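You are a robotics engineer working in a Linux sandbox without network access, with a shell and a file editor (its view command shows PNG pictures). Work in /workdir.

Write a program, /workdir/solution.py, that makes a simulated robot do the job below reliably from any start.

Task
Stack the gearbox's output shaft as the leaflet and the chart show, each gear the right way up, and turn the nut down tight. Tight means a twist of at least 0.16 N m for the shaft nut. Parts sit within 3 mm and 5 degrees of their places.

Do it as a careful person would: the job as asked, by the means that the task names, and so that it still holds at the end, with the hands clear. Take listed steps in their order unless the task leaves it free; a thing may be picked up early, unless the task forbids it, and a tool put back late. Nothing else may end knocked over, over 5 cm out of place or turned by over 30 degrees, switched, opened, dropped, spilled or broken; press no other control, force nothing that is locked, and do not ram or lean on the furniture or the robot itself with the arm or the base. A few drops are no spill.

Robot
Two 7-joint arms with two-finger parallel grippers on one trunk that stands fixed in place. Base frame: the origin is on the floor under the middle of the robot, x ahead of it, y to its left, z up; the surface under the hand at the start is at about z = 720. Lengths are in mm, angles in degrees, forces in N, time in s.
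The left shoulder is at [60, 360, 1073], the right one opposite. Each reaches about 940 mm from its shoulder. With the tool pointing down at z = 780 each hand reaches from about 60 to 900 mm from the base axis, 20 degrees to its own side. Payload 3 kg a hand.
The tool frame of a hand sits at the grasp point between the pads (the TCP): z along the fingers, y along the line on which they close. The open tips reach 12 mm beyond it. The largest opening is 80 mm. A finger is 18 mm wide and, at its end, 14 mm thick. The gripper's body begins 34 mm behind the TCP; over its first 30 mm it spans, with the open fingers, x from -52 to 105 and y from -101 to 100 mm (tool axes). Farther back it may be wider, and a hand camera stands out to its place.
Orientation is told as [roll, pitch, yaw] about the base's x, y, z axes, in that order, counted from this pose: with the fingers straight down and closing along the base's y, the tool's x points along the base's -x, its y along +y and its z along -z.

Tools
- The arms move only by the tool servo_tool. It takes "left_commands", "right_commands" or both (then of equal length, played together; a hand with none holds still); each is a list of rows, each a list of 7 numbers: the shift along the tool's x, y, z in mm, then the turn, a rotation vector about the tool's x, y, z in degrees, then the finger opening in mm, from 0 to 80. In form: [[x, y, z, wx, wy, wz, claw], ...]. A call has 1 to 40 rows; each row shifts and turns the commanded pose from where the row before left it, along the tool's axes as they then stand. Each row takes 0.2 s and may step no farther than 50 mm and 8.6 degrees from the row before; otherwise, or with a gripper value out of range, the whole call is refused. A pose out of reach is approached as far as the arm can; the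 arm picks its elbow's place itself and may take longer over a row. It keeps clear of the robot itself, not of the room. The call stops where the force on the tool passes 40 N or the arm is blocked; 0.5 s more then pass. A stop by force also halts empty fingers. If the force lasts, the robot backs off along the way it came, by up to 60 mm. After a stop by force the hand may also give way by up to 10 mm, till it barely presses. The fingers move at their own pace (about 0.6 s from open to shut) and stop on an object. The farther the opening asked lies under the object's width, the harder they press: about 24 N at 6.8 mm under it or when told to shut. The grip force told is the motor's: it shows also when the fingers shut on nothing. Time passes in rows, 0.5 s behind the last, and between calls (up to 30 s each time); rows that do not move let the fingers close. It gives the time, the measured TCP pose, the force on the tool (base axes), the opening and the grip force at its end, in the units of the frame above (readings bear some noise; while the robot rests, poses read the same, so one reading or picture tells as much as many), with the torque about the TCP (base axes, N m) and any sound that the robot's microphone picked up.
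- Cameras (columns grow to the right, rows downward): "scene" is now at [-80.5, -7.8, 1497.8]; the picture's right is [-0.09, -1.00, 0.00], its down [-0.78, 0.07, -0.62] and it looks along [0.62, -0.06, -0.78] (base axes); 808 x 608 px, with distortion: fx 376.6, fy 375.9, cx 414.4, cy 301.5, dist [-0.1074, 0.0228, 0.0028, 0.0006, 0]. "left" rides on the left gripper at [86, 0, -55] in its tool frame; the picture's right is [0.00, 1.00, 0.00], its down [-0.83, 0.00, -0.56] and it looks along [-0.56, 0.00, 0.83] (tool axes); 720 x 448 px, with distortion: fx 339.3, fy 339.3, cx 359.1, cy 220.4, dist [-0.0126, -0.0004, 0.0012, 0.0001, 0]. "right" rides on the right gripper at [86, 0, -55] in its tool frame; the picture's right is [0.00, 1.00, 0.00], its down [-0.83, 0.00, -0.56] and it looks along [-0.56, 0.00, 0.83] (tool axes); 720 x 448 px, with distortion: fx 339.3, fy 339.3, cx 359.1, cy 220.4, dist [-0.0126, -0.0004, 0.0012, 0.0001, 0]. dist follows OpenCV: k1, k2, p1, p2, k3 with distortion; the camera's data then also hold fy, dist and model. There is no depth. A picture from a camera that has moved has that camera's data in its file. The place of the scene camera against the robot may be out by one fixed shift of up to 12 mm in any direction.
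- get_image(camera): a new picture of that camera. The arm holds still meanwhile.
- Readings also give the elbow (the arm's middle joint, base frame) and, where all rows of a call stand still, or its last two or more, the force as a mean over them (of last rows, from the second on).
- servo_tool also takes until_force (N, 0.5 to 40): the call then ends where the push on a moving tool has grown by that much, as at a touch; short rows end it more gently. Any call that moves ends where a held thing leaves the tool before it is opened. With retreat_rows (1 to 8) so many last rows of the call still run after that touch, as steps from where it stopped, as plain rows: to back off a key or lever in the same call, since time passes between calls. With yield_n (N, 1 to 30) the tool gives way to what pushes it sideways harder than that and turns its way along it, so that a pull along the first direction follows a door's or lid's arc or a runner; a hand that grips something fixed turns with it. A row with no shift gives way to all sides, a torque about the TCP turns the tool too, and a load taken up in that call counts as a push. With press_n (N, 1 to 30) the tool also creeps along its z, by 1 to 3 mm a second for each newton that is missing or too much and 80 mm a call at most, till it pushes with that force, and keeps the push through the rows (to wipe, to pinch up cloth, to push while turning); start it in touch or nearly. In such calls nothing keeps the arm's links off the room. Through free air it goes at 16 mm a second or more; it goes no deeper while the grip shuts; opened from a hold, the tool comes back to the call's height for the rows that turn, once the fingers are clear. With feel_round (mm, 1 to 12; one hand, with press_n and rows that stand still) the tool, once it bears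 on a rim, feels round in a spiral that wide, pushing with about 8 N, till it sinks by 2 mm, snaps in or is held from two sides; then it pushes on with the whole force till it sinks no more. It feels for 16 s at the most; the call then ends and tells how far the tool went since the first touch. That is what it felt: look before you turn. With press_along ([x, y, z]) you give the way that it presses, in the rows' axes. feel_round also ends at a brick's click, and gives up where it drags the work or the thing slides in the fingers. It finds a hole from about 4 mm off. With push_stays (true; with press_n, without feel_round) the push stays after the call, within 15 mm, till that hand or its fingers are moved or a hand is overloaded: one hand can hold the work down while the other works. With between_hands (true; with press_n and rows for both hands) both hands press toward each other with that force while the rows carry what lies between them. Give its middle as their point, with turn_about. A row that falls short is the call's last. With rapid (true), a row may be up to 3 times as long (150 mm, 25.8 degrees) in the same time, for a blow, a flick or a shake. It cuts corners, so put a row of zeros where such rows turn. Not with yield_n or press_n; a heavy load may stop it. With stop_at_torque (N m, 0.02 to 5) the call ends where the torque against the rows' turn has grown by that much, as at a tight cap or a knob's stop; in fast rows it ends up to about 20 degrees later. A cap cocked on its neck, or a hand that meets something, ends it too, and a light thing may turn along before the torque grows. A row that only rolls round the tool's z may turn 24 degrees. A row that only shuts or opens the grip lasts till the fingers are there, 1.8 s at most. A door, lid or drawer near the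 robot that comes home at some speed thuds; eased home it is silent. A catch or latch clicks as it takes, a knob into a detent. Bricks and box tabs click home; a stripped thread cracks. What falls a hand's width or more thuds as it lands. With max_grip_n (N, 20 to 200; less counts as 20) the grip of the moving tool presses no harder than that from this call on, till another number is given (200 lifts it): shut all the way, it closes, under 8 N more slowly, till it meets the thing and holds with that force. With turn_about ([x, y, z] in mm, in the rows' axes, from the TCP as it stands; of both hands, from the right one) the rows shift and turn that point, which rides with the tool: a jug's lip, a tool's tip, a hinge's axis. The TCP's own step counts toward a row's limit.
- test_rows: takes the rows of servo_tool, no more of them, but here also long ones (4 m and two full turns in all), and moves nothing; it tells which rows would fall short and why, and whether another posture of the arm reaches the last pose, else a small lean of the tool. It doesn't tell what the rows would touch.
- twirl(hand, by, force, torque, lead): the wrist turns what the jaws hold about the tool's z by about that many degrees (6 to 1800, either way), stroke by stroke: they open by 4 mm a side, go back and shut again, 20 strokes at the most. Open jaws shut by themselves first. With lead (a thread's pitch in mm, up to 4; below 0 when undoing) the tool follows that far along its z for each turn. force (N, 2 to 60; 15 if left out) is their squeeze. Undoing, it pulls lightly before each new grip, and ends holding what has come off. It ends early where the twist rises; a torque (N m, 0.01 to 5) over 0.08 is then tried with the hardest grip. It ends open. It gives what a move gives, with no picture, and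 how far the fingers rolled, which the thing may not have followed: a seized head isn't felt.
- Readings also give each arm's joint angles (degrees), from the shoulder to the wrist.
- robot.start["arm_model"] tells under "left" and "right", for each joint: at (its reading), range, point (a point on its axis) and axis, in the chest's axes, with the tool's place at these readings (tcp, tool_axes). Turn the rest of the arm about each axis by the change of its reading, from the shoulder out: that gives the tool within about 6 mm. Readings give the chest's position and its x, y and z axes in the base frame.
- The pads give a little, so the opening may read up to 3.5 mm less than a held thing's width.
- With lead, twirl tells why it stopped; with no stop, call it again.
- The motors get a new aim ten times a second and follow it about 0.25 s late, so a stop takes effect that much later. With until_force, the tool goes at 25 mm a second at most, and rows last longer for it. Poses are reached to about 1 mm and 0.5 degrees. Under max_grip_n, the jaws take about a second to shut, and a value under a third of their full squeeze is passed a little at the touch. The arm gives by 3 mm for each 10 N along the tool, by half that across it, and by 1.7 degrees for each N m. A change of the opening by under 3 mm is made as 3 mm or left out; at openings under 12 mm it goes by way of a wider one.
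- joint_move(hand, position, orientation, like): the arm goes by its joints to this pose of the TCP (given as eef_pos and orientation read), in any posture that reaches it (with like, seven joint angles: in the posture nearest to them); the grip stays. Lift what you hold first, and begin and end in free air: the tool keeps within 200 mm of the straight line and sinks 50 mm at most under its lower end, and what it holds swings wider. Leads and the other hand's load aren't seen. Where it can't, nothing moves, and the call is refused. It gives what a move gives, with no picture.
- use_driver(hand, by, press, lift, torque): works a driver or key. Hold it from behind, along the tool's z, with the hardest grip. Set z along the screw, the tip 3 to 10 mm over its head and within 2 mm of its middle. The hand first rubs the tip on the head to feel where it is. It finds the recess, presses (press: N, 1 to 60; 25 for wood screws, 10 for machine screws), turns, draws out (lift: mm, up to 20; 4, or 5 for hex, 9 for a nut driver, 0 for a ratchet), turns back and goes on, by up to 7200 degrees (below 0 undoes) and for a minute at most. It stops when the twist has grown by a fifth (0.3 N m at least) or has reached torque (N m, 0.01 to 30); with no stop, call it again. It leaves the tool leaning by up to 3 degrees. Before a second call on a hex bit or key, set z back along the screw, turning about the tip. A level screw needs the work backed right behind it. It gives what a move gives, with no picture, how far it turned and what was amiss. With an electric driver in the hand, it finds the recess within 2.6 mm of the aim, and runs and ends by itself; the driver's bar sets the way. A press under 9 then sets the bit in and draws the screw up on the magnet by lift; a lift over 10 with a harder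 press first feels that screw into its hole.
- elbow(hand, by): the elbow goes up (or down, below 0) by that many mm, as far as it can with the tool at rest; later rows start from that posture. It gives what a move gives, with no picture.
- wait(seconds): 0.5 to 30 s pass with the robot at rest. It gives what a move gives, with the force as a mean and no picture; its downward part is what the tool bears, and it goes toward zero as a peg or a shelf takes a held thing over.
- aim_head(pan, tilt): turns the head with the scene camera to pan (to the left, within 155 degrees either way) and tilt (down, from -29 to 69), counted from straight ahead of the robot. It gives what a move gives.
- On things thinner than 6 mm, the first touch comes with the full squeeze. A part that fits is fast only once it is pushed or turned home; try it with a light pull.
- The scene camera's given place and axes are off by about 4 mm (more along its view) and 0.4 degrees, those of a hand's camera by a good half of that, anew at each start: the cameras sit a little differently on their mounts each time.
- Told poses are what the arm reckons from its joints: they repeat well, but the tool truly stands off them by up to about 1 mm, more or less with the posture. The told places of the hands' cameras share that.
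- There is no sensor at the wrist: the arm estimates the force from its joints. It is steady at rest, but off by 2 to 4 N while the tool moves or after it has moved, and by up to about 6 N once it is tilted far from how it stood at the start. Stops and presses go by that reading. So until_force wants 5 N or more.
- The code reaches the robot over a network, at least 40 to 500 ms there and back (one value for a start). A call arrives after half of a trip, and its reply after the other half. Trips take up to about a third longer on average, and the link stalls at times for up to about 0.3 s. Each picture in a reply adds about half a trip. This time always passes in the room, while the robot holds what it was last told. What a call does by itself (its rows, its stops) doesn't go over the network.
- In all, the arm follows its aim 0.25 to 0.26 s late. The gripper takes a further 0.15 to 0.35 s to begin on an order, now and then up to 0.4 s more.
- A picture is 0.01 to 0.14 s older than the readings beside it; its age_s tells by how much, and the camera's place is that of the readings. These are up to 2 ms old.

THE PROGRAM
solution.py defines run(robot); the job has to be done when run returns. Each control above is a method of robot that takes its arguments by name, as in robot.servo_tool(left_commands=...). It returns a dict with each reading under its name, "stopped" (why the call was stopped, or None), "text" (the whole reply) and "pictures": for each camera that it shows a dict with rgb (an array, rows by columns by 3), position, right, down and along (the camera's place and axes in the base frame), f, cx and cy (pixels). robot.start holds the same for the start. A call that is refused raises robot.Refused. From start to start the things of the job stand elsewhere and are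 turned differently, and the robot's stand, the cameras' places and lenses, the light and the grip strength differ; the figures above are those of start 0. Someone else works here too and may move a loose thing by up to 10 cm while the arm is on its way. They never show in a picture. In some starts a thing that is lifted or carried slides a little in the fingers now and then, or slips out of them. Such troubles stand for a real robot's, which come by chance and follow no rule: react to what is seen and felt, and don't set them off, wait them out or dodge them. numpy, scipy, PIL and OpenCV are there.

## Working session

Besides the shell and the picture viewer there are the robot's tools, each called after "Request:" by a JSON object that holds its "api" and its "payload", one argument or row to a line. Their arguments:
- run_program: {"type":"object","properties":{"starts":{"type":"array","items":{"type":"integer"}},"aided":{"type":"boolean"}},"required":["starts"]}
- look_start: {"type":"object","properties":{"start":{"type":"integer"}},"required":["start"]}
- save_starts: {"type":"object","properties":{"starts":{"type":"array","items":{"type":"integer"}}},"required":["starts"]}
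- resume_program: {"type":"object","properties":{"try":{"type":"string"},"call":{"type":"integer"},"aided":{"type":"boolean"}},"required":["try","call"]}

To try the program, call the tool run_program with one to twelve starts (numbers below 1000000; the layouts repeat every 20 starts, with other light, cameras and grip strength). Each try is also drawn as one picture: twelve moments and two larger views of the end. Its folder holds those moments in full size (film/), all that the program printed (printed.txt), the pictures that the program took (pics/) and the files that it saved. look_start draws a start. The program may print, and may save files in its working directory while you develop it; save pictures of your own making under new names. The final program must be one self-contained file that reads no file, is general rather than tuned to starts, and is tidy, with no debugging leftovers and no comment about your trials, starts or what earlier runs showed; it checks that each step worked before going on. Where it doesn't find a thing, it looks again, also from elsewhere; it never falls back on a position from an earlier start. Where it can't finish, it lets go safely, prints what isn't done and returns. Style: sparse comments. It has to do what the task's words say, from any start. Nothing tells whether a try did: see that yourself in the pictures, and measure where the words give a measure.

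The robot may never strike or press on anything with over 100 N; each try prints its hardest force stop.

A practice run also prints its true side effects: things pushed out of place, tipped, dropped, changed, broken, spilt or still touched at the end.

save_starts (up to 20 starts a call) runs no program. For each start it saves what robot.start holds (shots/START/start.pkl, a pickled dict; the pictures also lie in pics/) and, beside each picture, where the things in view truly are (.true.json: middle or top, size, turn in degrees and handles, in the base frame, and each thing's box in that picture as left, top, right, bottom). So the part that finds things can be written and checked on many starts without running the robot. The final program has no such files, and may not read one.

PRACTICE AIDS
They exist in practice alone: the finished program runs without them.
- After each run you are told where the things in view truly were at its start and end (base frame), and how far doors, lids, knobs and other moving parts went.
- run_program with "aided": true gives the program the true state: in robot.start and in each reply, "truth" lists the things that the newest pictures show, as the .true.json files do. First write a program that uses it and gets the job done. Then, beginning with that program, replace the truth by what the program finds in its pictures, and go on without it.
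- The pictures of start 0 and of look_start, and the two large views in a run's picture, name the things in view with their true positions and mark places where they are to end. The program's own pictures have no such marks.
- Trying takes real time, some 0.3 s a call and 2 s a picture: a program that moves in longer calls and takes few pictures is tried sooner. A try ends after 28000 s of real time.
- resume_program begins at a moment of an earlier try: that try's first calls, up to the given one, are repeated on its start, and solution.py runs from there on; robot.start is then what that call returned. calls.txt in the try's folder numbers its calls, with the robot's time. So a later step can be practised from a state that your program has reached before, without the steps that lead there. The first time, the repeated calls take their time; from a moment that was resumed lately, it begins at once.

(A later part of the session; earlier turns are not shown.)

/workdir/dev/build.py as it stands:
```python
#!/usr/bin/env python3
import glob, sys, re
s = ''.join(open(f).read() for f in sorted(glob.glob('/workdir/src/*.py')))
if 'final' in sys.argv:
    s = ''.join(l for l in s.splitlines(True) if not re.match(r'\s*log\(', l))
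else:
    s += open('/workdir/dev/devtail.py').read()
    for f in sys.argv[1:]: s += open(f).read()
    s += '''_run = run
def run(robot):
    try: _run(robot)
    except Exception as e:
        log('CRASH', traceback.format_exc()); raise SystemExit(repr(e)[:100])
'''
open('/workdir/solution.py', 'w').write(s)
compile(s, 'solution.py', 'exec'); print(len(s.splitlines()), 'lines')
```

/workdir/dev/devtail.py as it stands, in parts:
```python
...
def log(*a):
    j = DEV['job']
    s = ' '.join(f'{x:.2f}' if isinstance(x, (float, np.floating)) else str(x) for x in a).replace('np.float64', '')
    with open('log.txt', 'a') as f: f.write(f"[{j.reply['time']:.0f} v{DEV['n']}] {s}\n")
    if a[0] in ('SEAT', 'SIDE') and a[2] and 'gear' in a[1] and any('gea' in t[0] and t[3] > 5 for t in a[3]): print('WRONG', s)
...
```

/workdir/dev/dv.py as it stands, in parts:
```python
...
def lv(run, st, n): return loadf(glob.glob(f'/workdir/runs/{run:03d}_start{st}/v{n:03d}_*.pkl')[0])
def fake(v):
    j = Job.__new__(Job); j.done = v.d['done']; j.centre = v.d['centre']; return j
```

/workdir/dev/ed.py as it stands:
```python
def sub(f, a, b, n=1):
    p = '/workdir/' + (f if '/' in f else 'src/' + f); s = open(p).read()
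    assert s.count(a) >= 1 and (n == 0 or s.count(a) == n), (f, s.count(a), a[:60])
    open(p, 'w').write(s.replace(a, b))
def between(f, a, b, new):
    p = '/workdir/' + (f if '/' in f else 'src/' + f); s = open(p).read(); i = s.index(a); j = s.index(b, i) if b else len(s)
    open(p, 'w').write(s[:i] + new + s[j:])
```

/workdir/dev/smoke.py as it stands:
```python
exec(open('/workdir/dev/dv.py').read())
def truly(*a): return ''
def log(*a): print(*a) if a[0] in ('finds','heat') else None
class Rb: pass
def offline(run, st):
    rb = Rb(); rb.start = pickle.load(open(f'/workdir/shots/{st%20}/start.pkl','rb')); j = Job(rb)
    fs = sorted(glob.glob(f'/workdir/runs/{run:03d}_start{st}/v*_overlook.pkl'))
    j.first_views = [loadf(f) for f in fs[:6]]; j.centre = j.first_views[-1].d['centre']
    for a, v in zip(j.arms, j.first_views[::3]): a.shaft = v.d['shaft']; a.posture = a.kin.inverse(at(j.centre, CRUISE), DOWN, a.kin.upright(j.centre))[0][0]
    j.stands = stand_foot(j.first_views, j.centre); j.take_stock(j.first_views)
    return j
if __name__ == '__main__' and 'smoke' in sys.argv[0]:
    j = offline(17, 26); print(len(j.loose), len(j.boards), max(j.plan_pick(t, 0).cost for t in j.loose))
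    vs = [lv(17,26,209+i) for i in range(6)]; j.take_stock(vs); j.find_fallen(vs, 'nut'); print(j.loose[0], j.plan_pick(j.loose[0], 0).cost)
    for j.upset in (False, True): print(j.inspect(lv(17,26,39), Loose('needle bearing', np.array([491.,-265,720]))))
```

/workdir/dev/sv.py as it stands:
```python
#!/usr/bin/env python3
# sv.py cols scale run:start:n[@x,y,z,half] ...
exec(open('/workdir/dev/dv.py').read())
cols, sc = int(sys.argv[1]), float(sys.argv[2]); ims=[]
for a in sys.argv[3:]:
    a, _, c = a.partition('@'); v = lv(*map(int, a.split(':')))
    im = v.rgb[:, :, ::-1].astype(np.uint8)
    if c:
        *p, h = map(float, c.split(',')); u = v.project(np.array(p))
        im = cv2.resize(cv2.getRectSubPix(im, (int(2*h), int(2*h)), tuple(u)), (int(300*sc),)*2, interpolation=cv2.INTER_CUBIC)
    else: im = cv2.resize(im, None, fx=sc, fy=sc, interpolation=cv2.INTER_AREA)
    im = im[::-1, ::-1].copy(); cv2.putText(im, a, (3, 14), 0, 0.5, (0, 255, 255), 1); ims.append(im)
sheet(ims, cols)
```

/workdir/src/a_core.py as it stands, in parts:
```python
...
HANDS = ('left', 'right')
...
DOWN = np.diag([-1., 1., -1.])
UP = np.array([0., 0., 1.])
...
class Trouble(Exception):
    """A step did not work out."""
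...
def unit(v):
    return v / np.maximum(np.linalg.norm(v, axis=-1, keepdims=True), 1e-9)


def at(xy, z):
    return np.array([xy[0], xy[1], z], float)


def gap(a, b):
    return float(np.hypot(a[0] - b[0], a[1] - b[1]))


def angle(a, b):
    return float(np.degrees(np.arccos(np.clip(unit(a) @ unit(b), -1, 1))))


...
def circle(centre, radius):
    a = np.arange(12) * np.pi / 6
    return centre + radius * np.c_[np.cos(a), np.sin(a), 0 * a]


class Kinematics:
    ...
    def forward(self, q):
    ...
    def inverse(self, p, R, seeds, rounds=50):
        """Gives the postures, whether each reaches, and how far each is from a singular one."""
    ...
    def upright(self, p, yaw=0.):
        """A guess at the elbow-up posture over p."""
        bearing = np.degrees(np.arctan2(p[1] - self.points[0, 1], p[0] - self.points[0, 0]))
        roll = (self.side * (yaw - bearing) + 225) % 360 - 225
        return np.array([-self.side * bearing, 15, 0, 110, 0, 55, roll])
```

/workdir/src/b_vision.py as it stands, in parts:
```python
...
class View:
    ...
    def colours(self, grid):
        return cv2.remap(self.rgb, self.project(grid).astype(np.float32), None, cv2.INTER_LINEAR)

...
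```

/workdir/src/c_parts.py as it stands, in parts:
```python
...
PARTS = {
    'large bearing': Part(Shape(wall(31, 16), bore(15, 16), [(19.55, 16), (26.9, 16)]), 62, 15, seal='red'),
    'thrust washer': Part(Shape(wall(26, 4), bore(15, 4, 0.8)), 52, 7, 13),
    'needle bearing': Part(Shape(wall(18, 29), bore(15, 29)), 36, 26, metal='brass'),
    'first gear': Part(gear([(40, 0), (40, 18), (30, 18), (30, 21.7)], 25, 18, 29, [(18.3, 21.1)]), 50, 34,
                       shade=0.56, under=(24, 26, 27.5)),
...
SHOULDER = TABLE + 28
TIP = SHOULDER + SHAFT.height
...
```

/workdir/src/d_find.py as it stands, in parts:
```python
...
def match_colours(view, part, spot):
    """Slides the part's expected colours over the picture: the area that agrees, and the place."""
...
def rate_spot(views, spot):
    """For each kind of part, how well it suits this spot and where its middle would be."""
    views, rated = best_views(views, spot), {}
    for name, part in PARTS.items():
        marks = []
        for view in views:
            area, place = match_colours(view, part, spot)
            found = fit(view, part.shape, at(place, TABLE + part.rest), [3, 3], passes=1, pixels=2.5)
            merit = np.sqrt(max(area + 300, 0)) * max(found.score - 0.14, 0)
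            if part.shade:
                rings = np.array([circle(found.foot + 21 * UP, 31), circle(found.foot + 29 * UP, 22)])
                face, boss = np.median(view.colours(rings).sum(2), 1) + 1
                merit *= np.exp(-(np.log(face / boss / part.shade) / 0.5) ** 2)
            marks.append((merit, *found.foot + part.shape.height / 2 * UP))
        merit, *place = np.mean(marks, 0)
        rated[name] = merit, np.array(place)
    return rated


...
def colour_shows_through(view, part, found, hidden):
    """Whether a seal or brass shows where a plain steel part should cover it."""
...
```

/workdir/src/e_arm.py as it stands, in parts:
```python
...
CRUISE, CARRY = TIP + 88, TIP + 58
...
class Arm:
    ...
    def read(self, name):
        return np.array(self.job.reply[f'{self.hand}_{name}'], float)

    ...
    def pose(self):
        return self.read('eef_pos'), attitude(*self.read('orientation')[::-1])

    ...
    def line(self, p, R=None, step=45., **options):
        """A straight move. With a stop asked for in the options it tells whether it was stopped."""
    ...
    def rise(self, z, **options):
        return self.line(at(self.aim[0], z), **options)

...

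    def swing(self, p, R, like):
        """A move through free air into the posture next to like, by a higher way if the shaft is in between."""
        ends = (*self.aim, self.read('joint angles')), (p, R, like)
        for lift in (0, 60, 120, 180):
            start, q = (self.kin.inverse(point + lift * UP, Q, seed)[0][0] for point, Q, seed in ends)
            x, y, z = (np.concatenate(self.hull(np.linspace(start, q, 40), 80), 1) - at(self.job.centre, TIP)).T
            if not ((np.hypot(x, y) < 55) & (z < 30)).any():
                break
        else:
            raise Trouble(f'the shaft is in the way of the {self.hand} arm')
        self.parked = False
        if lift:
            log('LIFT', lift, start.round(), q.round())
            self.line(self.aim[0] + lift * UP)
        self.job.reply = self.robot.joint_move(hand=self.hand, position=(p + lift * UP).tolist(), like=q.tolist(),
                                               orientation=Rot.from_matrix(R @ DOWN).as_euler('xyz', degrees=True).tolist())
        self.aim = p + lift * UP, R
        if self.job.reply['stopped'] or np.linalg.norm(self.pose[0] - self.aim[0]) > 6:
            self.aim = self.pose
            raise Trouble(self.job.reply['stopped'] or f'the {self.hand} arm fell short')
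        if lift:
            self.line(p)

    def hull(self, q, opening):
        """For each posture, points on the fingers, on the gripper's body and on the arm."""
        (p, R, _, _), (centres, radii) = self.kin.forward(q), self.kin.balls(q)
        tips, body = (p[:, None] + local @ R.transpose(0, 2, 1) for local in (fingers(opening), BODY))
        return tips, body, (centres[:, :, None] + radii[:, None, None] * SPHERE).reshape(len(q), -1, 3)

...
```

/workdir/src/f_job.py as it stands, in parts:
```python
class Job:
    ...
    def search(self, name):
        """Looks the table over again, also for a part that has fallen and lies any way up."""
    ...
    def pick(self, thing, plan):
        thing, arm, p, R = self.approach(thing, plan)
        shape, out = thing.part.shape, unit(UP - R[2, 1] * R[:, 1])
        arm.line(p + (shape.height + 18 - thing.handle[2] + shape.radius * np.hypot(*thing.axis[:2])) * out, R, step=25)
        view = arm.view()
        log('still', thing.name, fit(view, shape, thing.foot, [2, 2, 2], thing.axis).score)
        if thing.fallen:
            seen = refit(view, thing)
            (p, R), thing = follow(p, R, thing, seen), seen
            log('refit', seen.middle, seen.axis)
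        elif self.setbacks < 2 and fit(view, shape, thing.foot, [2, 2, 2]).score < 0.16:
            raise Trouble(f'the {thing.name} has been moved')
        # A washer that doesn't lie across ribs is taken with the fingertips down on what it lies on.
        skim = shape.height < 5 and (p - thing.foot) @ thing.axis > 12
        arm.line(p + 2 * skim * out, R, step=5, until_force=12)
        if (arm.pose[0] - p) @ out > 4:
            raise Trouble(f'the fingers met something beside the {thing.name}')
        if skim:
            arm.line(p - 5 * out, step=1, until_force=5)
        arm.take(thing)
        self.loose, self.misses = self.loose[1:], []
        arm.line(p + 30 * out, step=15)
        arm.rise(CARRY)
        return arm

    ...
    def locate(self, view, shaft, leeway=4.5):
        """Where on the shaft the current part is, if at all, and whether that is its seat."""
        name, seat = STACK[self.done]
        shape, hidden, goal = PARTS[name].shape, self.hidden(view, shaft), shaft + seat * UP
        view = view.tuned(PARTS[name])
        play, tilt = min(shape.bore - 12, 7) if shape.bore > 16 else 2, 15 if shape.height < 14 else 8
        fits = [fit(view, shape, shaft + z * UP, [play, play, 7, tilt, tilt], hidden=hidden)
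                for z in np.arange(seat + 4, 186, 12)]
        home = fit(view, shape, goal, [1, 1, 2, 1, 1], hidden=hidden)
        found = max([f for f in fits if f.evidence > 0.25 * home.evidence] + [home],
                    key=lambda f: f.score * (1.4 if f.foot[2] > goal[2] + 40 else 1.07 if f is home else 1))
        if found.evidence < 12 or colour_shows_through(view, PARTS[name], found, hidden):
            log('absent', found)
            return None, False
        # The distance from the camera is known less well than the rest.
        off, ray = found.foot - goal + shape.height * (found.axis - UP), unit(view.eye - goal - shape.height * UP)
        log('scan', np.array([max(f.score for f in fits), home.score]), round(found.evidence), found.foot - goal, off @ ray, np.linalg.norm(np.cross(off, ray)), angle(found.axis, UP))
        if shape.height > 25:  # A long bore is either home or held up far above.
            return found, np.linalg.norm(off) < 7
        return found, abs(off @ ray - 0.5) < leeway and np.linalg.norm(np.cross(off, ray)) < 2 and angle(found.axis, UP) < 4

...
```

Request:
{"api": "resume_program", "payload": {
  "try": "029_start75",
  "call": 511
}}

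```text
start 75: the program crashed; ended at 763 s after 7 calls; force stops 0; side effects: w shaft nut is still touched; picture: runs/031_start75/film.png
truly, at the start (base frame, mm): large ball bearing middle [493.0, 419.0, 728.0], turned 141.0 degrees; thrust washer middle [592.0, -314.0, 735.0], turned -96.0 degrees; needle bearing middle [309.0, -108.0, 734.0], turned -39.0 degrees; first gear middle [494.0, -345.0, 734.0], turned -88.0 degrees; brass synchro ring middle [644.0, 112.0, 737.0], turned -89.0 degrees; synchro hub middle [361.0, 25.0, 728.0], turned 130.0 degrees; shift sleeve middle [518.0, -450.0, 730.0], turned -9.0 degrees; brass synchro ring middle [642.0, 207.0, 737.0], turned -89.0 degrees; needle bearing middle [359.0, 239.0, 734.0], turned 10.0 degrees; second gear middle [440.0, 243.0, 734.0], turned 91.0 degrees; thrust washer middle [641.0, 297.0, 735.0], turned -89.0 degrees; third gear middle [475.0, 103.0, 731.0], turned 60.0 degrees; spacer ring middle [392.0, -84.0, 726.0], turned -146.0 degrees; fourth gear middle [462.0, -238.0, 730.0], turned -142.0 degrees; small ball bearing middle [337.0, -475.0, 727.0], turned 45.0 degrees; nut washer middle [600.0, -229.0, 734.0], turned -96.0 degrees
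truly, at the end (base frame, mm): large ball bearing middle [495.0, -50.0, 756.0], turned 142.0 degrees; first gear middle [495.0, -50.0, 782.0], turned -86.0 degrees; shift sleeve middle [495.0, -50.0, 804.0], turned -8.0 degrees; brass synchro ring middle [494.0, -50.0, 817.0], turned -137.0 degrees; second gear middle [495.0, -50.0, 827.0], turned 90.0 degrees; third gear middle [495.0, -50.0, 856.0], turned -58.0 degrees; spacer ring middle [495.0, -50.0, 873.0], turned 65.0 degrees; fourth gear middle [495.0, -50.0, 889.0], turned -142.0 degrees; small ball bearing middle [495.0, -50.0, 906.0], turned 45.0 degrees; nut washer middle [495.0, -50.0, 914.0], turned 179.0 degrees; shaft nut middle [469.0, -381.0, 1131.0], turned 163.0 degrees; ribbed board middle [595.0, -274.0, 726.0], turned -96.0 degrees
start 754.9 [ 356.  -350.5  989.8] [ 121.   77. -119.  163.   58.   85.  -58.] [ -30.9  -67.1 1184.9] None
elbow 757.1 [ 356.5 -350.6  990.1] [ 160.   44. -156.  168.   20.   55.  -27.] [ -84.9 -272.1 1352. ] None
time: 757.1
left_eef_pos: [400.3, 499.3, 1060.3]
left_orientation: [-0.1, -0.1, -0.2]
left_force: [-0.4, -1.4, 0.6]
left_moment: [0.03, -0.16, 0.11]
left_opening: 79.9
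left_grasp_force: 0.1
left_joint
out 759.1 [ 468.7 -380.  1021. ] [ 132.   28. -135.  147.   24.   56.  -34.] [  38.  -248.1 1379. ] None
elbow 760.5 [ 468.6 -380.  1020.5] [ 153.   22. -156.  148.   11.   53.  -24.] [  30.8 -306.9 1393.9] None
Refused('it found no way there; nothing moved')
```

```bash
cd /workdir && python3 - <<'E'
exec(open('dev/ed.py').read())
between('e_arm.py', "    def swing(self, p, R, like):", "    def hull(self, q, opening):", '''    def by_joints(self, p, R, like):
        self.job.reply = self.robot.joint_move(hand=self.hand, position=p.tolist(), like=like.tolist(),
                                               orientation=Rot.from_matrix(R @ DOWN).as_euler('xyz', degrees=True).tolist())
        self.aim, self.parked = (p, R), False
        if self.job.reply['stopped'] or np.linalg.norm(self.pose[0] - p) > 6:
            self.aim = self.pose
            raise Trouble(self.job.reply['stopped'] or f'the {self.hand} arm fell short')

    def uncramped(self, p, z):
        """The point over p at height z, moved out to where the arm need not fold up tightly."""
        shoulder = at(self.kin.points[0], z)
        return shoulder + max(gap(p, shoulder), 380) * unit(at(p, z) - shoulder)

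    def unwind(self):
        """A twisted shoulder can turn back on the spot while the upper arm stands upright."""
        q = np.array([0., 0, 0, 120, 0, 60, 0])
        p = self.kin.forward(q)[0][0]
        log('UNWIND', p, self.read('joint angles').round())
        self.line(p)
        self.job.reply = self.robot.elbow(hand=self.hand, by=300)
        self.by_joints(p, DOWN, q)

    def swing(self, p, R, like):
        """A move through free air into the posture next to like, by a higher way if the shaft is in between."""
        if abs(self.read('joint angles')[2]) > 100 and gap(self.aim[0], self.kin.points[0]) < 400:
            self.unwind()
        ends = (*self.aim, self.read('joint angles')), (p, R, like)
        for lift in (0, 60, 120, 180):
            start, q = (self.kin.inverse(point + lift * UP, Q, seed)[0][0] for point, Q, seed in ends)
            x, y, z = (np.concatenate(self.hull(np.linspace(start, q, 40), 80), 1) - at(self.job.centre, TIP)).T
            if not ((np.hypot(x, y) < 55) & (z < 30)).any():
                break
        else:
            raise Trouble(f'the shaft is in the way of the {self.hand} arm')
        if lift:
            log('LIFT', lift, start.round(), q.round())
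            self.parked = False
            self.line(self.aim[0] + lift * UP)
        self.by_joints(p + lift * UP, R, q)
        if lift:
            self.line(p)

''')
sub('f_job.py', """        arm.line(p + 30 * out, step=15)
        arm.rise(CARRY)""", """        arm.line(p + 30 * out, step=15)
        arm.line(arm.uncramped(p, CARRY))""")
E
cat > dev/x7.py <<'E'

def run(robot):
    robot.start.setdefault('pictures', {})
    for h in HANDS: robot.start['pictures'][h] = robot.get_image(camera=h)['pictures'][h]
    j = Job(robot); arm = j.arms[1]; arm.claw = 0
    j.centre = np.array([495., -50.]); arm.shaft = at(j.centre, SHOULDER); arm.posture = arm.kin.inverse(at(j.centre, CRUISE), DOWN, arm.kin.upright(j.centre))[0][0]
    def show(t): print(t, j.reply['time'], arm.pose[0], arm.read('joint angles').round(), arm.read('elbow'), j.reply['stopped'])
    show('start')
    if arm.pose[0][2] < 900: arm.line(arm.uncramped(arm.pose[0], CARRY)); show('rise')
    arm.swing(at(arm.shaft, CARRY), DOWN, arm.posture); show('swing')
    log('end'); print(open('log.txt').read())
E
python3 dev/build.py dev/x7.py
```

```text
1549 lines
```

Request:
{"api": "resume_program", "payload": {
  "try": "029_start75",
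  "call": 511
}}

```text
start 75: the program ran to its end; ended at 765 s after 6 calls; force stops 0; side effects: w shaft nut is still touched; picture: runs/032_start75/film.png
truly, at the start (base frame, mm): large ball bearing middle [493.0, 419.0, 728.0], turned 141.0 degrees; thrust washer middle [592.0, -314.0, 735.0], turned -96.0 degrees; needle bearing middle [309.0, -108.0, 734.0], turned -39.0 degrees; first gear middle [494.0, -345.0, 734.0], turned -88.0 degrees; brass synchro ring middle [644.0, 112.0, 737.0], turned -89.0 degrees; synchro hub middle [361.0, 25.0, 728.0], turned 130.0 degrees; shift sleeve middle [518.0, -450.0, 730.0], turned -9.0 degrees; brass synchro ring middle [642.0, 207.0, 737.0], turned -89.0 degrees; needle bearing middle [359.0, 239.0, 734.0], turned 10.0 degrees; second gear middle [440.0, 243.0, 734.0], turned 91.0 degrees; thrust washer middle [641.0, 297.0, 735.0], turned -89.0 degrees; third gear middle [475.0, 103.0, 731.0], turned 60.0 degrees; spacer ring middle [392.0, -84.0, 726.0], turned -146.0 degrees; fourth gear middle [462.0, -238.0, 730.0], turned -142.0 degrees; small ball bearing middle [337.0, -475.0, 727.0], turned 45.0 degrees; nut washer middle [600.0, -229.0, 734.0], turned -96.0 degrees
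truly, at the end (base frame, mm): large ball bearing middle [495.0, -50.0, 756.0], turned 142.0 degrees; first gear middle [495.0, -50.0, 782.0], turned -86.0 degrees; shift sleeve middle [495.0, -50.0, 804.0], turned -8.0 degrees; second gear middle [495.0, -50.0, 827.0], turned 90.0 degrees; third gear middle [495.0, -50.0, 856.0], turned -58.0 degrees; fourth gear middle [495.0, -50.0, 889.0], turned -142.0 degrees; small ball bearing middle [495.0, -50.0, 906.0], turned 45.0 degrees; nut washer middle [495.0, -50.0, 914.0], turned 179.0 degrees; shaft nut middle [494.0, -49.0, 980.0], turned 150.0 degrees; ribbed board middle [595.0, -274.0, 726.0], turned -96.0 degrees; ribbed board middle [643.0, 206.0, 726.0], turned -89.0 degrees; section chart middle [785.0, -266.0, 853.0], turned -95.0 degrees
start 754.9 [ 356.  -350.5  989.8] [ 121.   77. -119.  163.   58.   85.  -58.] [ -30.9  -67.1 1184.9] None
swing 764.9 [493.9 -48.9 990.1] [ 43.   3.  -7. 127.   0.  50.  35.] [ 139.7 -299.9 1384.1] None
[755 v0] UNWIND [ 604.29 -360.08 1061.38] [ 121.   77. -119.  163.   58.   85.  -58.]
[765 v0] end
```

Request:
{"api": "resume_program", "payload": {
  "try": "029_start75",
  "call": 510
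}}

```text
start 75: the program ran to its end; ended at 755 s after 4 calls; force stops 0; side effects: w shaft nut is still touched; picture: runs/033_start75/film.png
truly, at the start (base frame, mm): large ball bearing middle [493.0, 419.0, 728.0], turned 141.0 degrees; thrust washer middle [592.0, -314.0, 735.0], turned -96.0 degrees; needle bearing middle [309.0, -108.0, 734.0], turned -39.0 degrees; first gear middle [494.0, -345.0, 734.0], turned -88.0 degrees; brass synchro ring middle [644.0, 112.0, 737.0], turned -89.0 degrees; synchro hub middle [361.0, 25.0, 728.0], turned 130.0 degrees; shift sleeve middle [518.0, -450.0, 730.0], turned -9.0 degrees; brass synchro ring middle [642.0, 207.0, 737.0], turned -89.0 degrees; needle bearing middle [359.0, 239.0, 734.0], turned 10.0 degrees; second gear middle [440.0, 243.0, 734.0], turned 91.0 degrees; thrust washer middle [641.0, 297.0, 735.0], turned -89.0 degrees; third gear middle [475.0, 103.0, 731.0], turned 60.0 degrees; spacer ring middle [392.0, -84.0, 726.0], turned -146.0 degrees; fourth gear middle [462.0, -238.0, 730.0], turned -142.0 degrees; small ball bearing middle [337.0, -475.0, 727.0], turned 45.0 degrees; nut washer middle [600.0, -229.0, 734.0], turned -96.0 degrees
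truly, at the end (base frame, mm): large ball bearing middle [495.0, -50.0, 756.0], turned 142.0 degrees; first gear middle [495.0, -50.0, 782.0], turned -86.0 degrees; shift sleeve middle [495.0, -50.0, 804.0], turned -8.0 degrees; second gear middle [495.0, -50.0, 827.0], turned 90.0 degrees; third gear middle [495.0, -50.0, 856.0], turned -58.0 degrees; fourth gear middle [495.0, -50.0, 889.0], turned -142.0 degrees; small ball bearing middle [495.0, -50.0, 906.0], turned 45.0 degrees; nut washer middle [495.0, -50.0, 914.0], turned 179.0 degrees; shaft nut middle [495.0, -50.0, 979.0], turned 150.0 degrees; ribbed board middle [595.0, -274.0, 726.0], turned -96.0 degrees; ribbed board middle [643.0, 206.0, 726.0], turned -89.0 degrees; section chart middle [785.0, -266.0, 853.0], turned -95.0 degrees
start 750.2 [ 355.2 -350.6  766.7] [ 22.  15.  -4. 164.  68.   1. -62.] [ 212.1 -304.1 1356.9] None
rise 753.1 [ 440.4 -347.   989.9] [ 42. -29. -41. 154. -24.  51.   7.] [  21.9 -468.  1379. ] None
swing 755.2 [494.8 -49.5 989.8] [ 42.   4.  -7. 127.   1.  50.  35.] [ 141.  -299.1 1382.8] None
[755 v0] end
```

```bash
cd /workdir && W=200 dev/lg 029 113 | grep -n -B6 -A12 TROUBLE | head -70
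```

```text
75-[320 v52] colour 0.00
76-[320 v52] scan [0.47 0.46] 103 [-0.58 -0.37 0.73] 0.93 0.37 0.10
77-[320 v52] SEAT hub True [(synchro hu, [0.0, 0.0], 49.0, 0), (brass sync, [-1.0, 0.0], 41.5, 0)]
78-[322 v52] plan sleeve [-165.43 -72.88] left -0.07 [0. 0. 0.] [42. 32. -0. 134. -0. 14. 42.]
79-[326 v53] look [(sleeve, (11.5)), (large bearing, (0.0))] [0.61 -1.08 0.]
80-[329 v54] still sleeve 0.04
81:[329 v54] TROUBLE the sleeve has been moved
82-[352 v60] stock 11 11 [8.4 11.9 12.2 12.1 9.4 11.6 7.3 10.9 17.2 8. 6.2]
83-[352 v60] plan sleeve [-149.94 -142.31] right 1.02 [0. 0. -135.] [40. 32. -0. 134. -0. 14. -185.]
84-[367 v61] pose 246.74 [446.06 -40.38 730.] [0. 0. 1.] False [(true, [445.0, -42.0, 730.0], 0)]
85-[367 v61] look [(sleeve, (0.9)), (large bearing, (0.0))] [1.38 2.01 0.]
86:[367 v61] TROUBLE the sleeve is not where it was
87-[401 v67] stock 11 11 [8.5 12.2 12.3 12.6 9.7 11.5 7.2 11.1 15.3 8.1 6.6]
88-[401 v67] finds 361 0.22 36.06 [445. -42. 730.] 0
89-[401 v67] finds -8 0.05 -0.38 [541. -161. 755.] 88
90-[401 v67] finds -3 0.04 -0.09 [477. 254. 765.] 80
91-[401 v67] finds -3 0.04 -0.09 [761. 214. 758.] 84
92-[401 v67] plan sleeve [-149.6 -142.13] right 0.27 [0. 0. 45.] [40. 32. -0. 134. -0. 14. -5.]
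93-[423 v68] pose 305.74 [446.81 -41.58 730.] [0. 0. 1.] False [(true, [445.0, -42.0, 730.0], 0)]
94-[423 v68] look [(sleeve, (6.9)), (large bearing, (0.0))] [1.76 0.23 0.]
95-[430 v69] still sleeve 0.50
96-[434 v69] grip 69.3 28.6 [-0.6 -1.7 -0.4] [0.37 0.11 14.6] [39. 33. 0. 133. -1. 14. -5.]
97-[440 v70] hold [2.37 -0.52 -1.11] [0.23 0.12] [0.53 0.29 0.3 0.18 0.18]
98-[446 v70] lowered False [0.47 -0.44 140.82] [-0.9 -1.9 -1.]
```

```bash
cd /workdir && W=200 dev/lg 029 119 | grep -v colour | grep -B28 -A12 TROUBLE | head -70
```

```text
[80 v20] stop stopped in row 12 (right hand): the force on the tool changed by as much as [138.63 -108.11 16.7] [0.7 1.4 0.]
[83 v20] plan large bearing [138.57 -107.83] right 0.48 [0. 0. 0.] [6. 53. 17. 93. -23. 37. 35.]
[87 v21] look [(large bearing, (13.4)), (spacer, (2.2))] [-1.21 -0.03 0.]
[89 v22] still large bearing 0.52
[92 v22] grip 61.6 33.8 [1.7 -0.5 -1.3] [0.45 -0.52 14.5] [6. 53. 18. 93. -23. 38. 36.]
[98 v23] hold [-0.01 0.5 -0.36] [0.23 -0.11] [0.56 0.47 0.48 0.17 0.18]
[103 v23] lowered False [-0.69 0.19 140.1] [0.6 -0.4 -1.1]
[103 v24] hold [0. 0. 0.] [0.23 -0.11] [0.57]
[108 v25] scan [0.55 0.11] 308 [-0.31 0.56 89.08] 81.39 35.67 10.02
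[108 v25] SEAT large bearing False [(large ball, [-1.0, -0.0], 89.0, 10)]
[111 v25] side right 5.85 [0. 75. -50.] [3. 60. 19. 88. 49. 80. 37.]
[116 v26] scan [0.54 0.14] 310 [0.65 -0.01 89.21] 83.08 31.90 10.51
[116 v26] SIDE large bearing False [(large ball, [-1.0, -0.0], 89.0, 10)]
[138 v26] pushed [1.27 1.14 -0.5] [0.2 1.6 34.6] [(large ball, [-1.0, 1.0], 0.0, 0)]
[140 v27] scan [0.6 0.6] 328 [0.54 -0.72 0.71] 1.15 0.92 1.41
[140 v27] SIDE large bearing True [(large ball, [-1.0, 1.0], 0.0, 0)]
[146 v27] plan thrust washer [59.07 -314.45] right -0.11 [0. 0. 81.] [5. 36. -0. 124. 0. 20. -76.]
[152 v28] look [(thrust washer, (12.9)), (hub, (4.6))] [0.07 1.2 0.]
[154 v29] still thrust washer 0.49
[157 v29] grip 50.2 33.9 [-0.7 0.5 -0.6] [-0.01 -0.29 6.6] [4. 36. 1. 125. -2. 19. -75.]
[164 v30] hold [0.37 0.38 -0.29] [0.06 0.02] [0.58 0.51 0.52 0.17 0.19]
[168 v30] lowered False [-0.33 -0.23 148.83] [-1. 1.4 -0.3]
[168 v31] hold [0. 0. 0.] [0.06 0.02] [0.51]
[171 v32] scan [0.5 0.47] 125 [0.26 0.22 74.15] 68.00 28.91 21.29
[171 v32] SEAT thrust washer False [(thrust was, [-2.0, 1.0], 91.0, 20), (large ball, [-1.0, 1.0], 0.0, 0)]
[173 v32] side left 1.87 [0. 75. 60.] [-3. 57. 24. 97. 55. 70. 36.]
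[182 v33] absent Fit(foot=array([547.08, 1.71, 766.55]), axis=array([0.02, 0.06, 1.]), score=0.6874777443345566, evidence=221.83402266124506)
[182 v33] SIDE thrust washer False [(thrust was, [-2.0, 1.0], 91.0, 20), (large ball, [-1.0, 1.0], 0.0, 0)]
[188 v33] TROUBLE the thrust washer does not go home
[200 v34] scan [0.46 0.43] 122 [0.43 0.15 72.82] 68.66 23.52 20.48
[200 v34] SEAT thrust washer False [(thrust was, [-2.0, 1.0], 91.0, 20), (large ball, [-1.0, 1.0], 0.0, 0)]
[201 v34] side right 1.89 [-0. 75. -40.] [8. 64. 14. 77. 45. 91. 38.]
[206 v35] scan [0.54 0.5] 177 [-0.02 0.11 74.24] 67.78 29.77 19.38
[206 v35] SIDE thrust washer False [(thrust was, [-2.0, 1.0], 91.0, 20), (large ball, [-1.0, 1.0], 0.0, 0)]
[214 v35] pushed [0.37 0.29 -3.34] [-2.1 2.2 0.1] [(thrust was, [-1.0, 1.0], 16.0, 0), (large ball, [-1.0, 1.0], 0.0, 0)]
[216 v36] scan [0.5 0.5] 156 [-0.07 -0.78 0.29] 0.45 0.68 0.78
[216 v36] SIDE thrust washer True [(thrust was, [-1.0, 1.0], 16.0, 0), (large ball, [-1.0, 1.0], 0.0, 0)]
[221 v36] plan needle bearing [-114.51 57.05] left -0.14 [0. 0. 0.] [39. 29. -0. 138. -0. 13. 39.]
[227 v37] pose 195.52 [431.91 55.5 734.5] [0. 0. 1.] False [(true, [431.0, 56.0, 734.0], 0)]
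[227 v37] look [(needle bearing, (14.1)), (large bearing, (0.0))] [0.64 -0.91 0.]
[231 v38] still needle bearing 0.07
[231 v38] TROUBLE the needle bearing has been moved
[255 v44] stock 15 15 [10.4 22.9 10.1 13. 12.4 10.1 10.4 10. 9.4 10.8 9. 8.5 15.7 12.2 4.8]
[255 v44] plan needle bearing [-175.61 84.64] left 0.66 [0. 0. -105.] [42. 24. -0. 150. -0. 6. -63.]
[272 v45] pose 227.01 [370.81 84.5 734.5] [0. 0. 1.] False [(true, [370.0, 85.0, 734.0], 0)]
[272 v45] look [(needle bearing, (17.0)), (nut, (0.2))] [0.54 0.41 0.]
[275 v46] still needle bearing 0.55
[278 v46] grip 35.0 33.6 [-0.7 -0.9 0.5] [-0.74 0.18 26.3] [40. 24. 1. 150. -2. 6. -62.]
[285 v47] hold [0.82 -0.13 -1.68] [0.09 -0.35] [0.45 0.41 0.44 0.27 0.28]
[290 v47] lowered False [0.32 -0.36 130.32] [-0.9 -0.8 0.2]
[290 v48] hold [0. 0. 0.] [0.09 -0.35] [0.46]
[297 v49] scan [0.26 0.26] 29 [-0.57 0.33 -0.18] -0.31 0.18 1.89
[297 v49] SEAT needle bearing True [(needle bea, [-1.0, 1.0], 20.5, 0), (thrust was, [-1.0, 1.0], 16.0, 0)]
[299 v49] plan first gear [-103.1 -253.3] right -0.63 [0. 0. 0.] [15. 22. 0. 153. 0. 5. 16.]
```

```bash
cd /workdir && python3 dev/build.py >/dev/null; python3 dev/sv.py 2 1 29:113:61 29:113:68 29:119:33 29:100:33; cat dev/dv.py
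```

```text
import pickle, glob, sys, time, os
for f in sorted(glob.glob('/workdir/src/*.py')): exec(open(f).read())
np.set_printoptions(suppress=True, linewidth=200, precision=2)
exec('def draw' + open('/workdir/dev/vt.py').read().split('def draw')[1].split('NAMES')[0])
TN = {'large ball bearing': 'large bearing', 'brass synchro ring': 'brass ring', 'synchro hub': 'hub', 'shift sleeve': 'sleeve', 'spacer ring': 'spacer', 'small ball bearing': 'small bearing', 'shaft nut': 'nut'}
def log(*a): pass
def loadf(f):
    d = pickle.load(open(f, 'rb')); d['lens']['rgb'] = cv2.imdecode(d['lens']['rgb'], 1)
    v = View(d['lens'], d['eye'], d['axes']); v.free = np.unpackbits(d['free']).reshape(v.free.shape); v.table = d['table']; v.d = d; v.file = f
    return v
def lv(run, st, n): return loadf(glob.glob(f'/workdir/runs/{run:03d}_start{st}/v{n:03d}_*.pkl')[0])
def fake(v):
    j = Job.__new__(Job); j.done = v.d['done']; j.centre = v.d['centre']; return j
```

View /workdir/v/a.png

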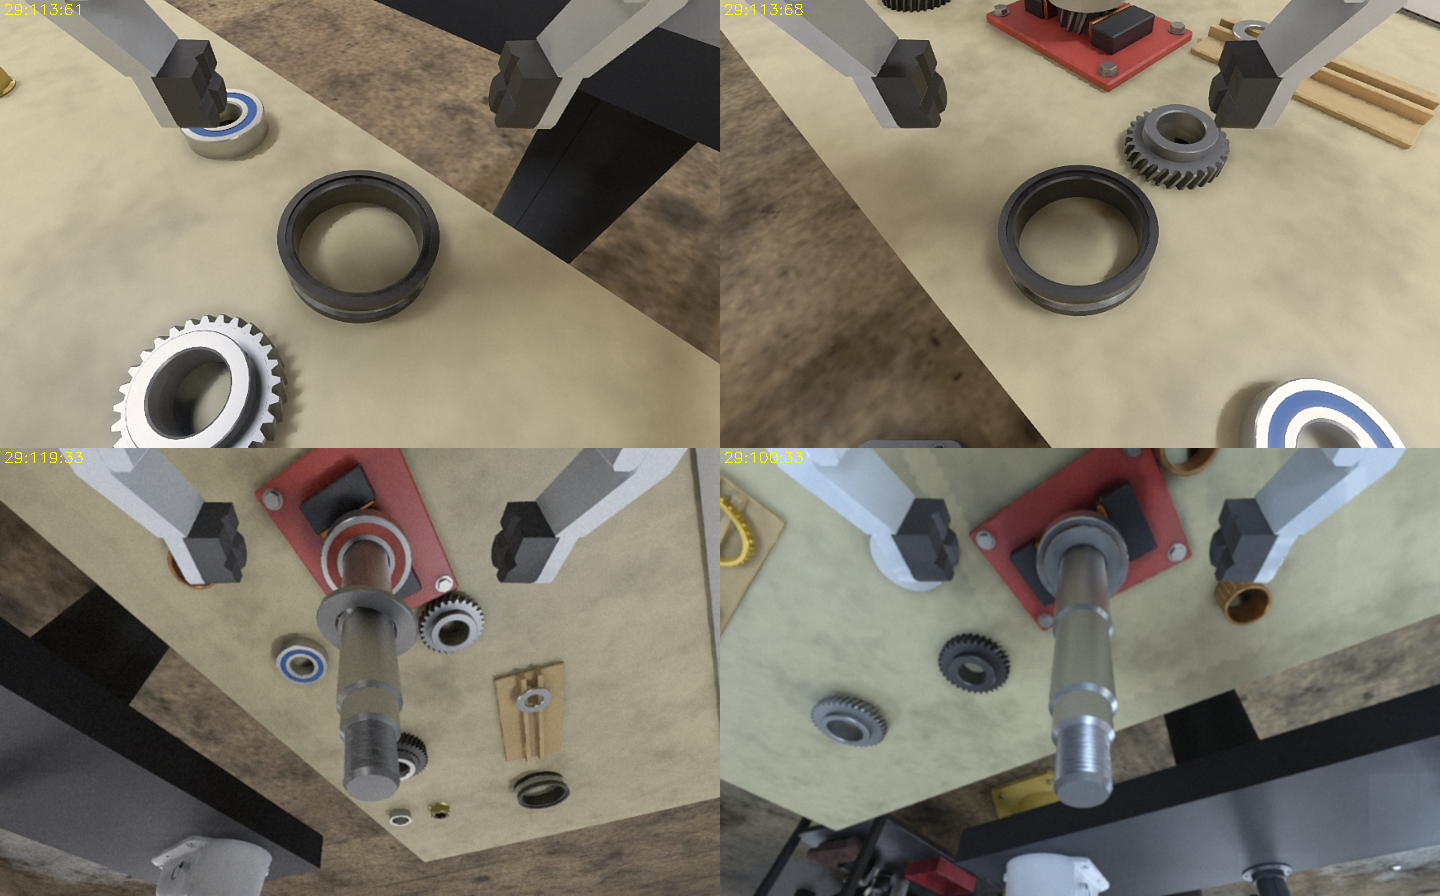

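```bash
cd /workdir && cat > dev/q6.py <<'E'
exec(open('/workdir/dev/smoke.py').read())
for n in (53, 61, 68):
    v = lv(29, 113, n); spot = np.array([446., -41]) if n > 55 else v.d['centre'] + [-165, -73]
    print(v.table, match_colours(v, PARTS['sleeve'], spot), np.median(v.colours(circle(at(spot, 740), 33)[None])[0], 0))
E
OMP_NUM_THREADS=1 python3 dev/q6.py; grep -h "\] look" runs/02[189]_*/log.txt | tr -d "()'" | python3 -c "
import sys,re,collections
d=collections.defaultdict(list)
for l in sys.stdin:
    m=re.search(r'look \[([a-z ]+), ([\d.]+), ([a-z ]+), ([\d.]+)',l); d[m[1]].append((float(m[2]), m[3], float(m[4])))
for k,v in d.items(): print(k, sorted(v)[:3], sorted(v,key=lambda t:t[0]/(t[2]+.01))[:2])
"
```

```text
[181.44 171.38 144.29] (np.float32(706.4), array([429.61,  25.42])) [78.92 78.03 80.03]
[183.42 174.91 151.39] (np.float32(-287.31436), array([446., -41.])) [73.28 70.91 70.1 ]
[174.25 164.   136.54] (np.float32(789.65546), array([446. , -42.5])) [66.7  65.48 66.45]
large bearing [(0.0, 'thrust washer', 0.0), (0.0, 'thrust washer', 0.0), (0.0, 'thrust washer', 0.0)] [(0.0, 'thrust washer', 0.0), (0.0, 'thrust washer', 0.0)]
thrust washer [(7.8, 'hub', 3.6), (8.4, 'hub', 3.9), (9.0, 'hub', 3.7)] [(14.7, 'hub', 8.2), (15.5, 'hub', 8.3)]
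needle bearing [(9.8, 'large bearing', 0.0), (9.8, 'large bearing', 0.0), (9.9, 'large bearing', 0.0)] [(17.0, 'nut', 0.2), (9.8, 'large bearing', 0.0)]
first gear [(9.4, 'hub', 2.0), (12.2, 'second gear', 1.9), (14.7, 'second gear', 3.1)] [(17.6, 'second gear', 12.8), (18.5, 'second gear', 7.9)]
brass ring [(7.3, 'large bearing', 0.0), (8.2, 'large bearing', 0.0), (8.4, 'large bearing', 0.0)] [(12.8, 'needle bearing', 1.5), (13.7, 'needle bearing', 1.5)]
hub [(6.9, 'thrust washer', 1.2), (7.4, 'thrust washer', 1.7), (8.8, 'thrust washer', 1.5)] [(10.1, 'thrust washer', 2.7), (10.8, 'thrust washer', 2.5)]
sleeve [(0.9, 'large bearing', 0.0), (5.9, 'large bearing', 0.0), (6.9, 'large bearing', 0.0)] [(13.9, 'second gear', 1.4), (11.9, 'second gear', 0.8)]
second gear [(4.5, 'first gear', 1.0), (4.6, 'first gear', 1.0), (4.7, 'first gear', 1.1)] [(14.5, 'first gear', 5.2), (9.2, 'first gear', 2.2)]
third gear [(3.5, 'thrust washer', 1.4), (3.6, 'thrust washer', 0.9), (3.8, 'large bearing', 0.0)] [(3.5, 'thrust washer', 1.4), (13.7, 'fourth gear', 5.3)]
spacer [(5.1, 'nut washer', 1.6), (5.1, 'nut washer', 2.1), (5.4, 'nut washer', 1.3)] [(6.8, 'nut washer', 3.3), (10.5, 'nut washer', 5.1)]
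fourth gear [(4.8, 'hub', 1.6), (4.8, 'third gear', 1.7), (5.2, 'third gear', 2.0)] [(6.5, 'thrust washer', 3.0), (15.4, 'third gear', 6.7)]
small bearing [(10.4, 'nut washer', 2.4), (10.9, 'nut washer', 2.8), (11.5, 'nut washer', 2.4)] [(17.0, 'nut washer', 5.4), (19.3, 'nut washer', 5.8)]
nut washer [(6.9, 'spacer', 0.7), (8.2, 'spacer', 0.4), (8.3, 'spacer', 2.0)] [(14.4, 'spacer', 3.7), (11.6, 'spacer', 2.8)]
nut [(5.1, 'large bearing', 0.0), (5.6, 'large bearing', 0.0), (5.8, 'large bearing', 0.0)] [(5.1, 'large bearing', 0.0), (5.6, 'large bearing', 0.0)]
```

```bash
cd /workdir && python3 - <<'E'
exec(open('dev/ed.py').read())
sub('d_find.py', "np.sqrt(max(area + 300, 0))", "np.sqrt(max(area + 300, 60))")
between('f_job.py', "        found = max([f for f in fits if f.evidence > 0.25 * home.evidence] + [home],", "        # The distance from the camera", '''        ranked = sorted([f for f in fits if f.evidence > 0.25 * home.evidence] + [home],
                        key=lambda f: -f.score * (1.4 if f.foot[2] > goal[2] + 40 else 1.07 if f is home else 1))
        for found in ranked[:1] + [f for f in ranked if f.score > 0.33 and f.foot[2] > goal[2] + 40]:
            if found.evidence > 12 and not colour_shows_through(view, PARTS[name], found, hidden):
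                break
        else:
            log('absent', found)
            return None, False
''')
E
cat > dev/q6.py <<'E'
exec(open('/workdir/dev/smoke.py').read())
for a in ((29,119,33),(29,100,30),(29,100,33),(29,100,35)):
    v = lv(*a); j = fake(v); f, s = j.locate(v, v.d['shaft']); print(f and (f.foot - v.d['shaft'], angle(f.axis, UP), f.score), s)
E
OMP_NUM_THREADS=1 python3 dev/q6.py; grep -l absent runs/0[12]*/log.txt; grep -h absent runs/0[12]*/log.txt | cut -c1-200; OMP_NUM_THREADS=1 python3 dev/smoke.py
```

```text
(array([ 0.18, -0.28, 90.93]), 19.572871293523665, 0.42405055470671055) False
None False
(array([ 1.61, -1.66, 26.59]), 24.660638253378863, 0.4146863739626721) False
(array([ 1.3 , -1.18, 25.05]), 22.498848213854515, 0.4171232301741129) False
runs/019_start34/log.txt
runs/020_start30/log.txt
runs/020_start42/log.txt
runs/021_start74/log.txt
runs/029_start100/log.txt
runs/029_start119/log.txt
[443 v62] absent Fit(foot=array([499.17,  57.3 , 748.53]), axis=array([-0.27, -0.25,  0.93]), score=0.15830711882027515, evidence=11.811707166186354)
[1271 v163] absent Fit(foot=array([645.89,  -3.59, 872.72]), axis=array([0.09, 0.11, 0.99]), score=0.1436536069418628, evidence=1.6943553178197237)
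[1310 v170] absent Fit(foot=array([646.15,  -4.16, 872.71]), axis=array([0.06, 0.15, 0.99]), score=0.14685045037454356, evidence=3.1383277278038495)
[1348 v177] absent Fit(foot=array([646.56,  -1.18, 875.71]), axis=array([-0.  ,  0.02,  1.  ]), score=0.13587257548742473, evidence=-1.9978551165578038)
[1388 v184] absent Fit(foot=array([645.44,  -2.02, 875.12]), axis=array([0.03, 0.03, 1.  ]), score=0.1262033498587956, evidence=-6.676789740913583)
[1427 v191] absent Fit(foot=array([646.9 ,  -1.01, 875.33]), axis=array([-0.02,  0.02,  1.  ]), score=0.13236743654957606, evidence=-3.689130551834891)
[1469 v198] absent Fit(foot=array([645.94,  -1.14, 875.42]), axis=array([0.03, 0.01, 1.  ]), score=0.1343417363282058, evidence=-2.747172220112727)
[1509 v205] absent Fit(foot=array([647.  ,  -1.13, 875.33]), axis=array([-0.02,  0.02,  1.  ]), score=0.1341022976442654, evidence=-2.8481504533151134)
[689 v94] absent Fit(foot=array([595.66,  50.54, 816.99]), axis=array([-0.03, -0.02,  1.  ]), score=0.06601575048750115, evidence=-51.11412300847948)
[167 v29] absent Fit(foot=array([491.61,  49.87, 767.32]), axis=array([-0.05,  0.  ,  1.  ]), score=0.561430455339358, evidence=170.06397495843368)
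[187 v30] absent Fit(foot=array([541.6 ,  -0.49, 767.78]), axis=array([-0.03,  0.01,  1.  ]), score=0.5046976767625024, evidence=134.72680760391827)
[182 v33] absent Fit(foot=array([547.08,   1.71, 766.55]), axis=array([0.02, 0.06, 1.  ]), score=0.6874777443345566, evidence=221.83402266124506)
17 5 1.6039835013616806
finds 35 0.2711501227085121 6.974084364711371 [ 421. -279.  754.] 84
finds 4 0.1050382861332881 0.38111793114522896 [ 611. -400.  738.] 156
finds 0 0.10495025008855748 0.018563848168187673 [ 734. -294.  737.] 14
finds 3 0.10276902654504126 0.2636996754298938 [561. 322. 766.] 176
finds 6 0.09026866578398057 0.5432494478632072 [ 474. -108.  769.] 162
Loose(name='large bearing', foot=array([410.78, 160.58, 720.  ]), axis=array([0., 0., 1.]), ribs=None, flats=0.0) -0.4014546235043261
Loose(name='needle bearing', foot=array([ 491.68, -264.85,  720.  ]), axis=array([0., 0., 1.]), ribs=None, flats=0.0)
Loose(name='needle bearing', foot=array([ 491.68, -264.85,  720.  ]), axis=array([0., 0., 1.]), ribs=None, flats=0.0)
```

```bash
cd /workdir && python3 dev/build.py final && python3 -m pyflakes solution.py 2>&1 | head; python3 - <<'E'
import ast
src = open('/workdir/solution.py').read(); tree = ast.parse(src)
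for fn in ast.walk(tree):
    if isinstance(fn, ast.FunctionDef):
        st = {n.id for n in ast.walk(fn) if isinstance(n, ast.Name) and isinstance(n.ctx, ast.Store)} | {a.arg for a in fn.args.args}
        ld = {n.id for n in ast.walk(fn) if isinstance(n, ast.Name) and isinstance(n.ctx, ast.Load)}
        u = st - ld - {'_', 'self'}
        if u: print(fn.name, u)
        if src.count(fn.name) < 2: print('unused fn', fn.name)
for i, l in enumerate(src.splitlines(), 1):
    if len(l) > 120: print(i, len(l), l.strip()[:70])
E
grep -n "#" solution.py
```

```text
1474 lines
python3.13: No module named pyflakes
unused fn run
look {'cost'}
179 121 return cv2.remap(self.tone, where.astype(np.float32), None, cv2.INTER_
182 124 return edge_strength(np.linalg.norm(b + d - a - c, axis=2) / 2.4, np.l
235 124 rows.append(np.stack(np.broadcast_arrays(r * np.cos(a), r * np.sin(a),
291 121 loose = np.linalg.inv(np.linalg.cholesky(J @ J.T / (4 * len(points)) +
293 121 values = (gaussian_filter1d(maximum_filter1d(table, int(2 * blur) | 1)
346 123 SHAFT = Shape([(15, 0), (15, 93.9), (13, 96), (13, 147.8), (11, 149.9)
385 124 votes = cv2.filter2D((xx - yy) * share, -1, ring * (x * x - y * y)) + 
408 125 mask.reshape(2 * n + 1, -1).astype(np.float32), cv2.TM_CCORR) for m, m
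623 121 lean, corner = angle(R[:, 2], -UP), 12 * (np.cos(np.radians(pitch)) - 
664 123 [(46 * np.cos(a), 46 * np.sin(a), z) for a in np.arange(0, 6.3, 0.25) 
732 122 view = View(self.robot.get_image(camera=self.hand)['pictures'][self.ha
734 129 pad = [(x, y, z) for x in (2 if self.claw == 0 else -10, 9.5) for y, z
798 124 orientation=Rot.from_matrix(R @ DOWN).as_euler('xyz', degrees=True).to
862 125 self.line(at(target - Q @ point - np.sum(misses, 0) / (len(misses) + 0
867 134 return min((self.plan(relief, p, R, cost + abs(yaws) / 120 + abs(elbow
1004 121 self.loose = [thing for thing in self.loose if thing.name != name or g
1012 128 for *spot, heat in self.before_stands(changed_spots(self.first_views, 
1037 121 relief.cap(without.middle, without.part.shape.radius + 30, without.mid
1131 126 things = sorted((t for t in self.loose if t.name == name), key=lambda 
1147 126 merit = np.minimum(cv2.distanceTransform((relief.height <= TABLE).asty
1149 126 merit[(abs(x) > 140) | (abs(y) > 450) | (np.hypot(x, y) < 175) | (SIDE
1166 130 self.loose.append(Loose(name, at(arm.held().middle, TABLE - PARTS[name
1229 124 fits = [fit(view, thing.part.shape, p + Q @ (thing.foot - p), span, Q 
1243 129 end, step, force = {'nut': (SHAFT.height - 8, 1.5, 6), 'small bearing'
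1285 124 return found, abs(off @ ray - 0.5) < leeway and np.linalg.norm(np.cros
1318 132 bare = fit(view, SHAFT, shaft, [4, 4, 3, 0.7, 0.7], hidden=lambda poin
1351 127 fits = [fit(view, PARTS['nut'].shape, at(arm.shaft, TIP - z), [0.5, 0.
18:TORQUE = 0.23  # N m, well over the 0.16 that counts as tight
319:# Log red/green and blue/green ratios, counted from the table's.
323:# width: between the pads; grip: TCP height over the foot; rest: height of the foot on a ribbed board;
324:# shade: brightness of a gear's face against its boss; under: width, grip and offset when taken upside down
351:# The leaflet's order, with each part's seat over the shaft's shoulder.
708:Hold = namedtuple('Hold', 'name foot axis width')  # in the tool's frame
889:        # Each setback favours another side.
901:        self.misses = []  # where the current part could not be picked up
904:        self.upset = False  # something may have fallen or been knocked
905:        self.threader = None  # the arm that has put the current part onto the shaft
912:    # Finding things
1040:    # Picking up and setting down
1102:        # A washer that doesn't lie across ribs is taken with the fingertips down on what it lies on.
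1150:        # The hand leans by 55 degrees at most; from there a part that was taken on edge tips flat by itself.
1217:    # Putting on
1281:        # The distance from the camera is known less well than the rest.
1283:        if shape.height > 25:  # A long bore is either home or held up far above.
1325:                # A wedged part is pushed at its high side.
1412:    # Recovering
```

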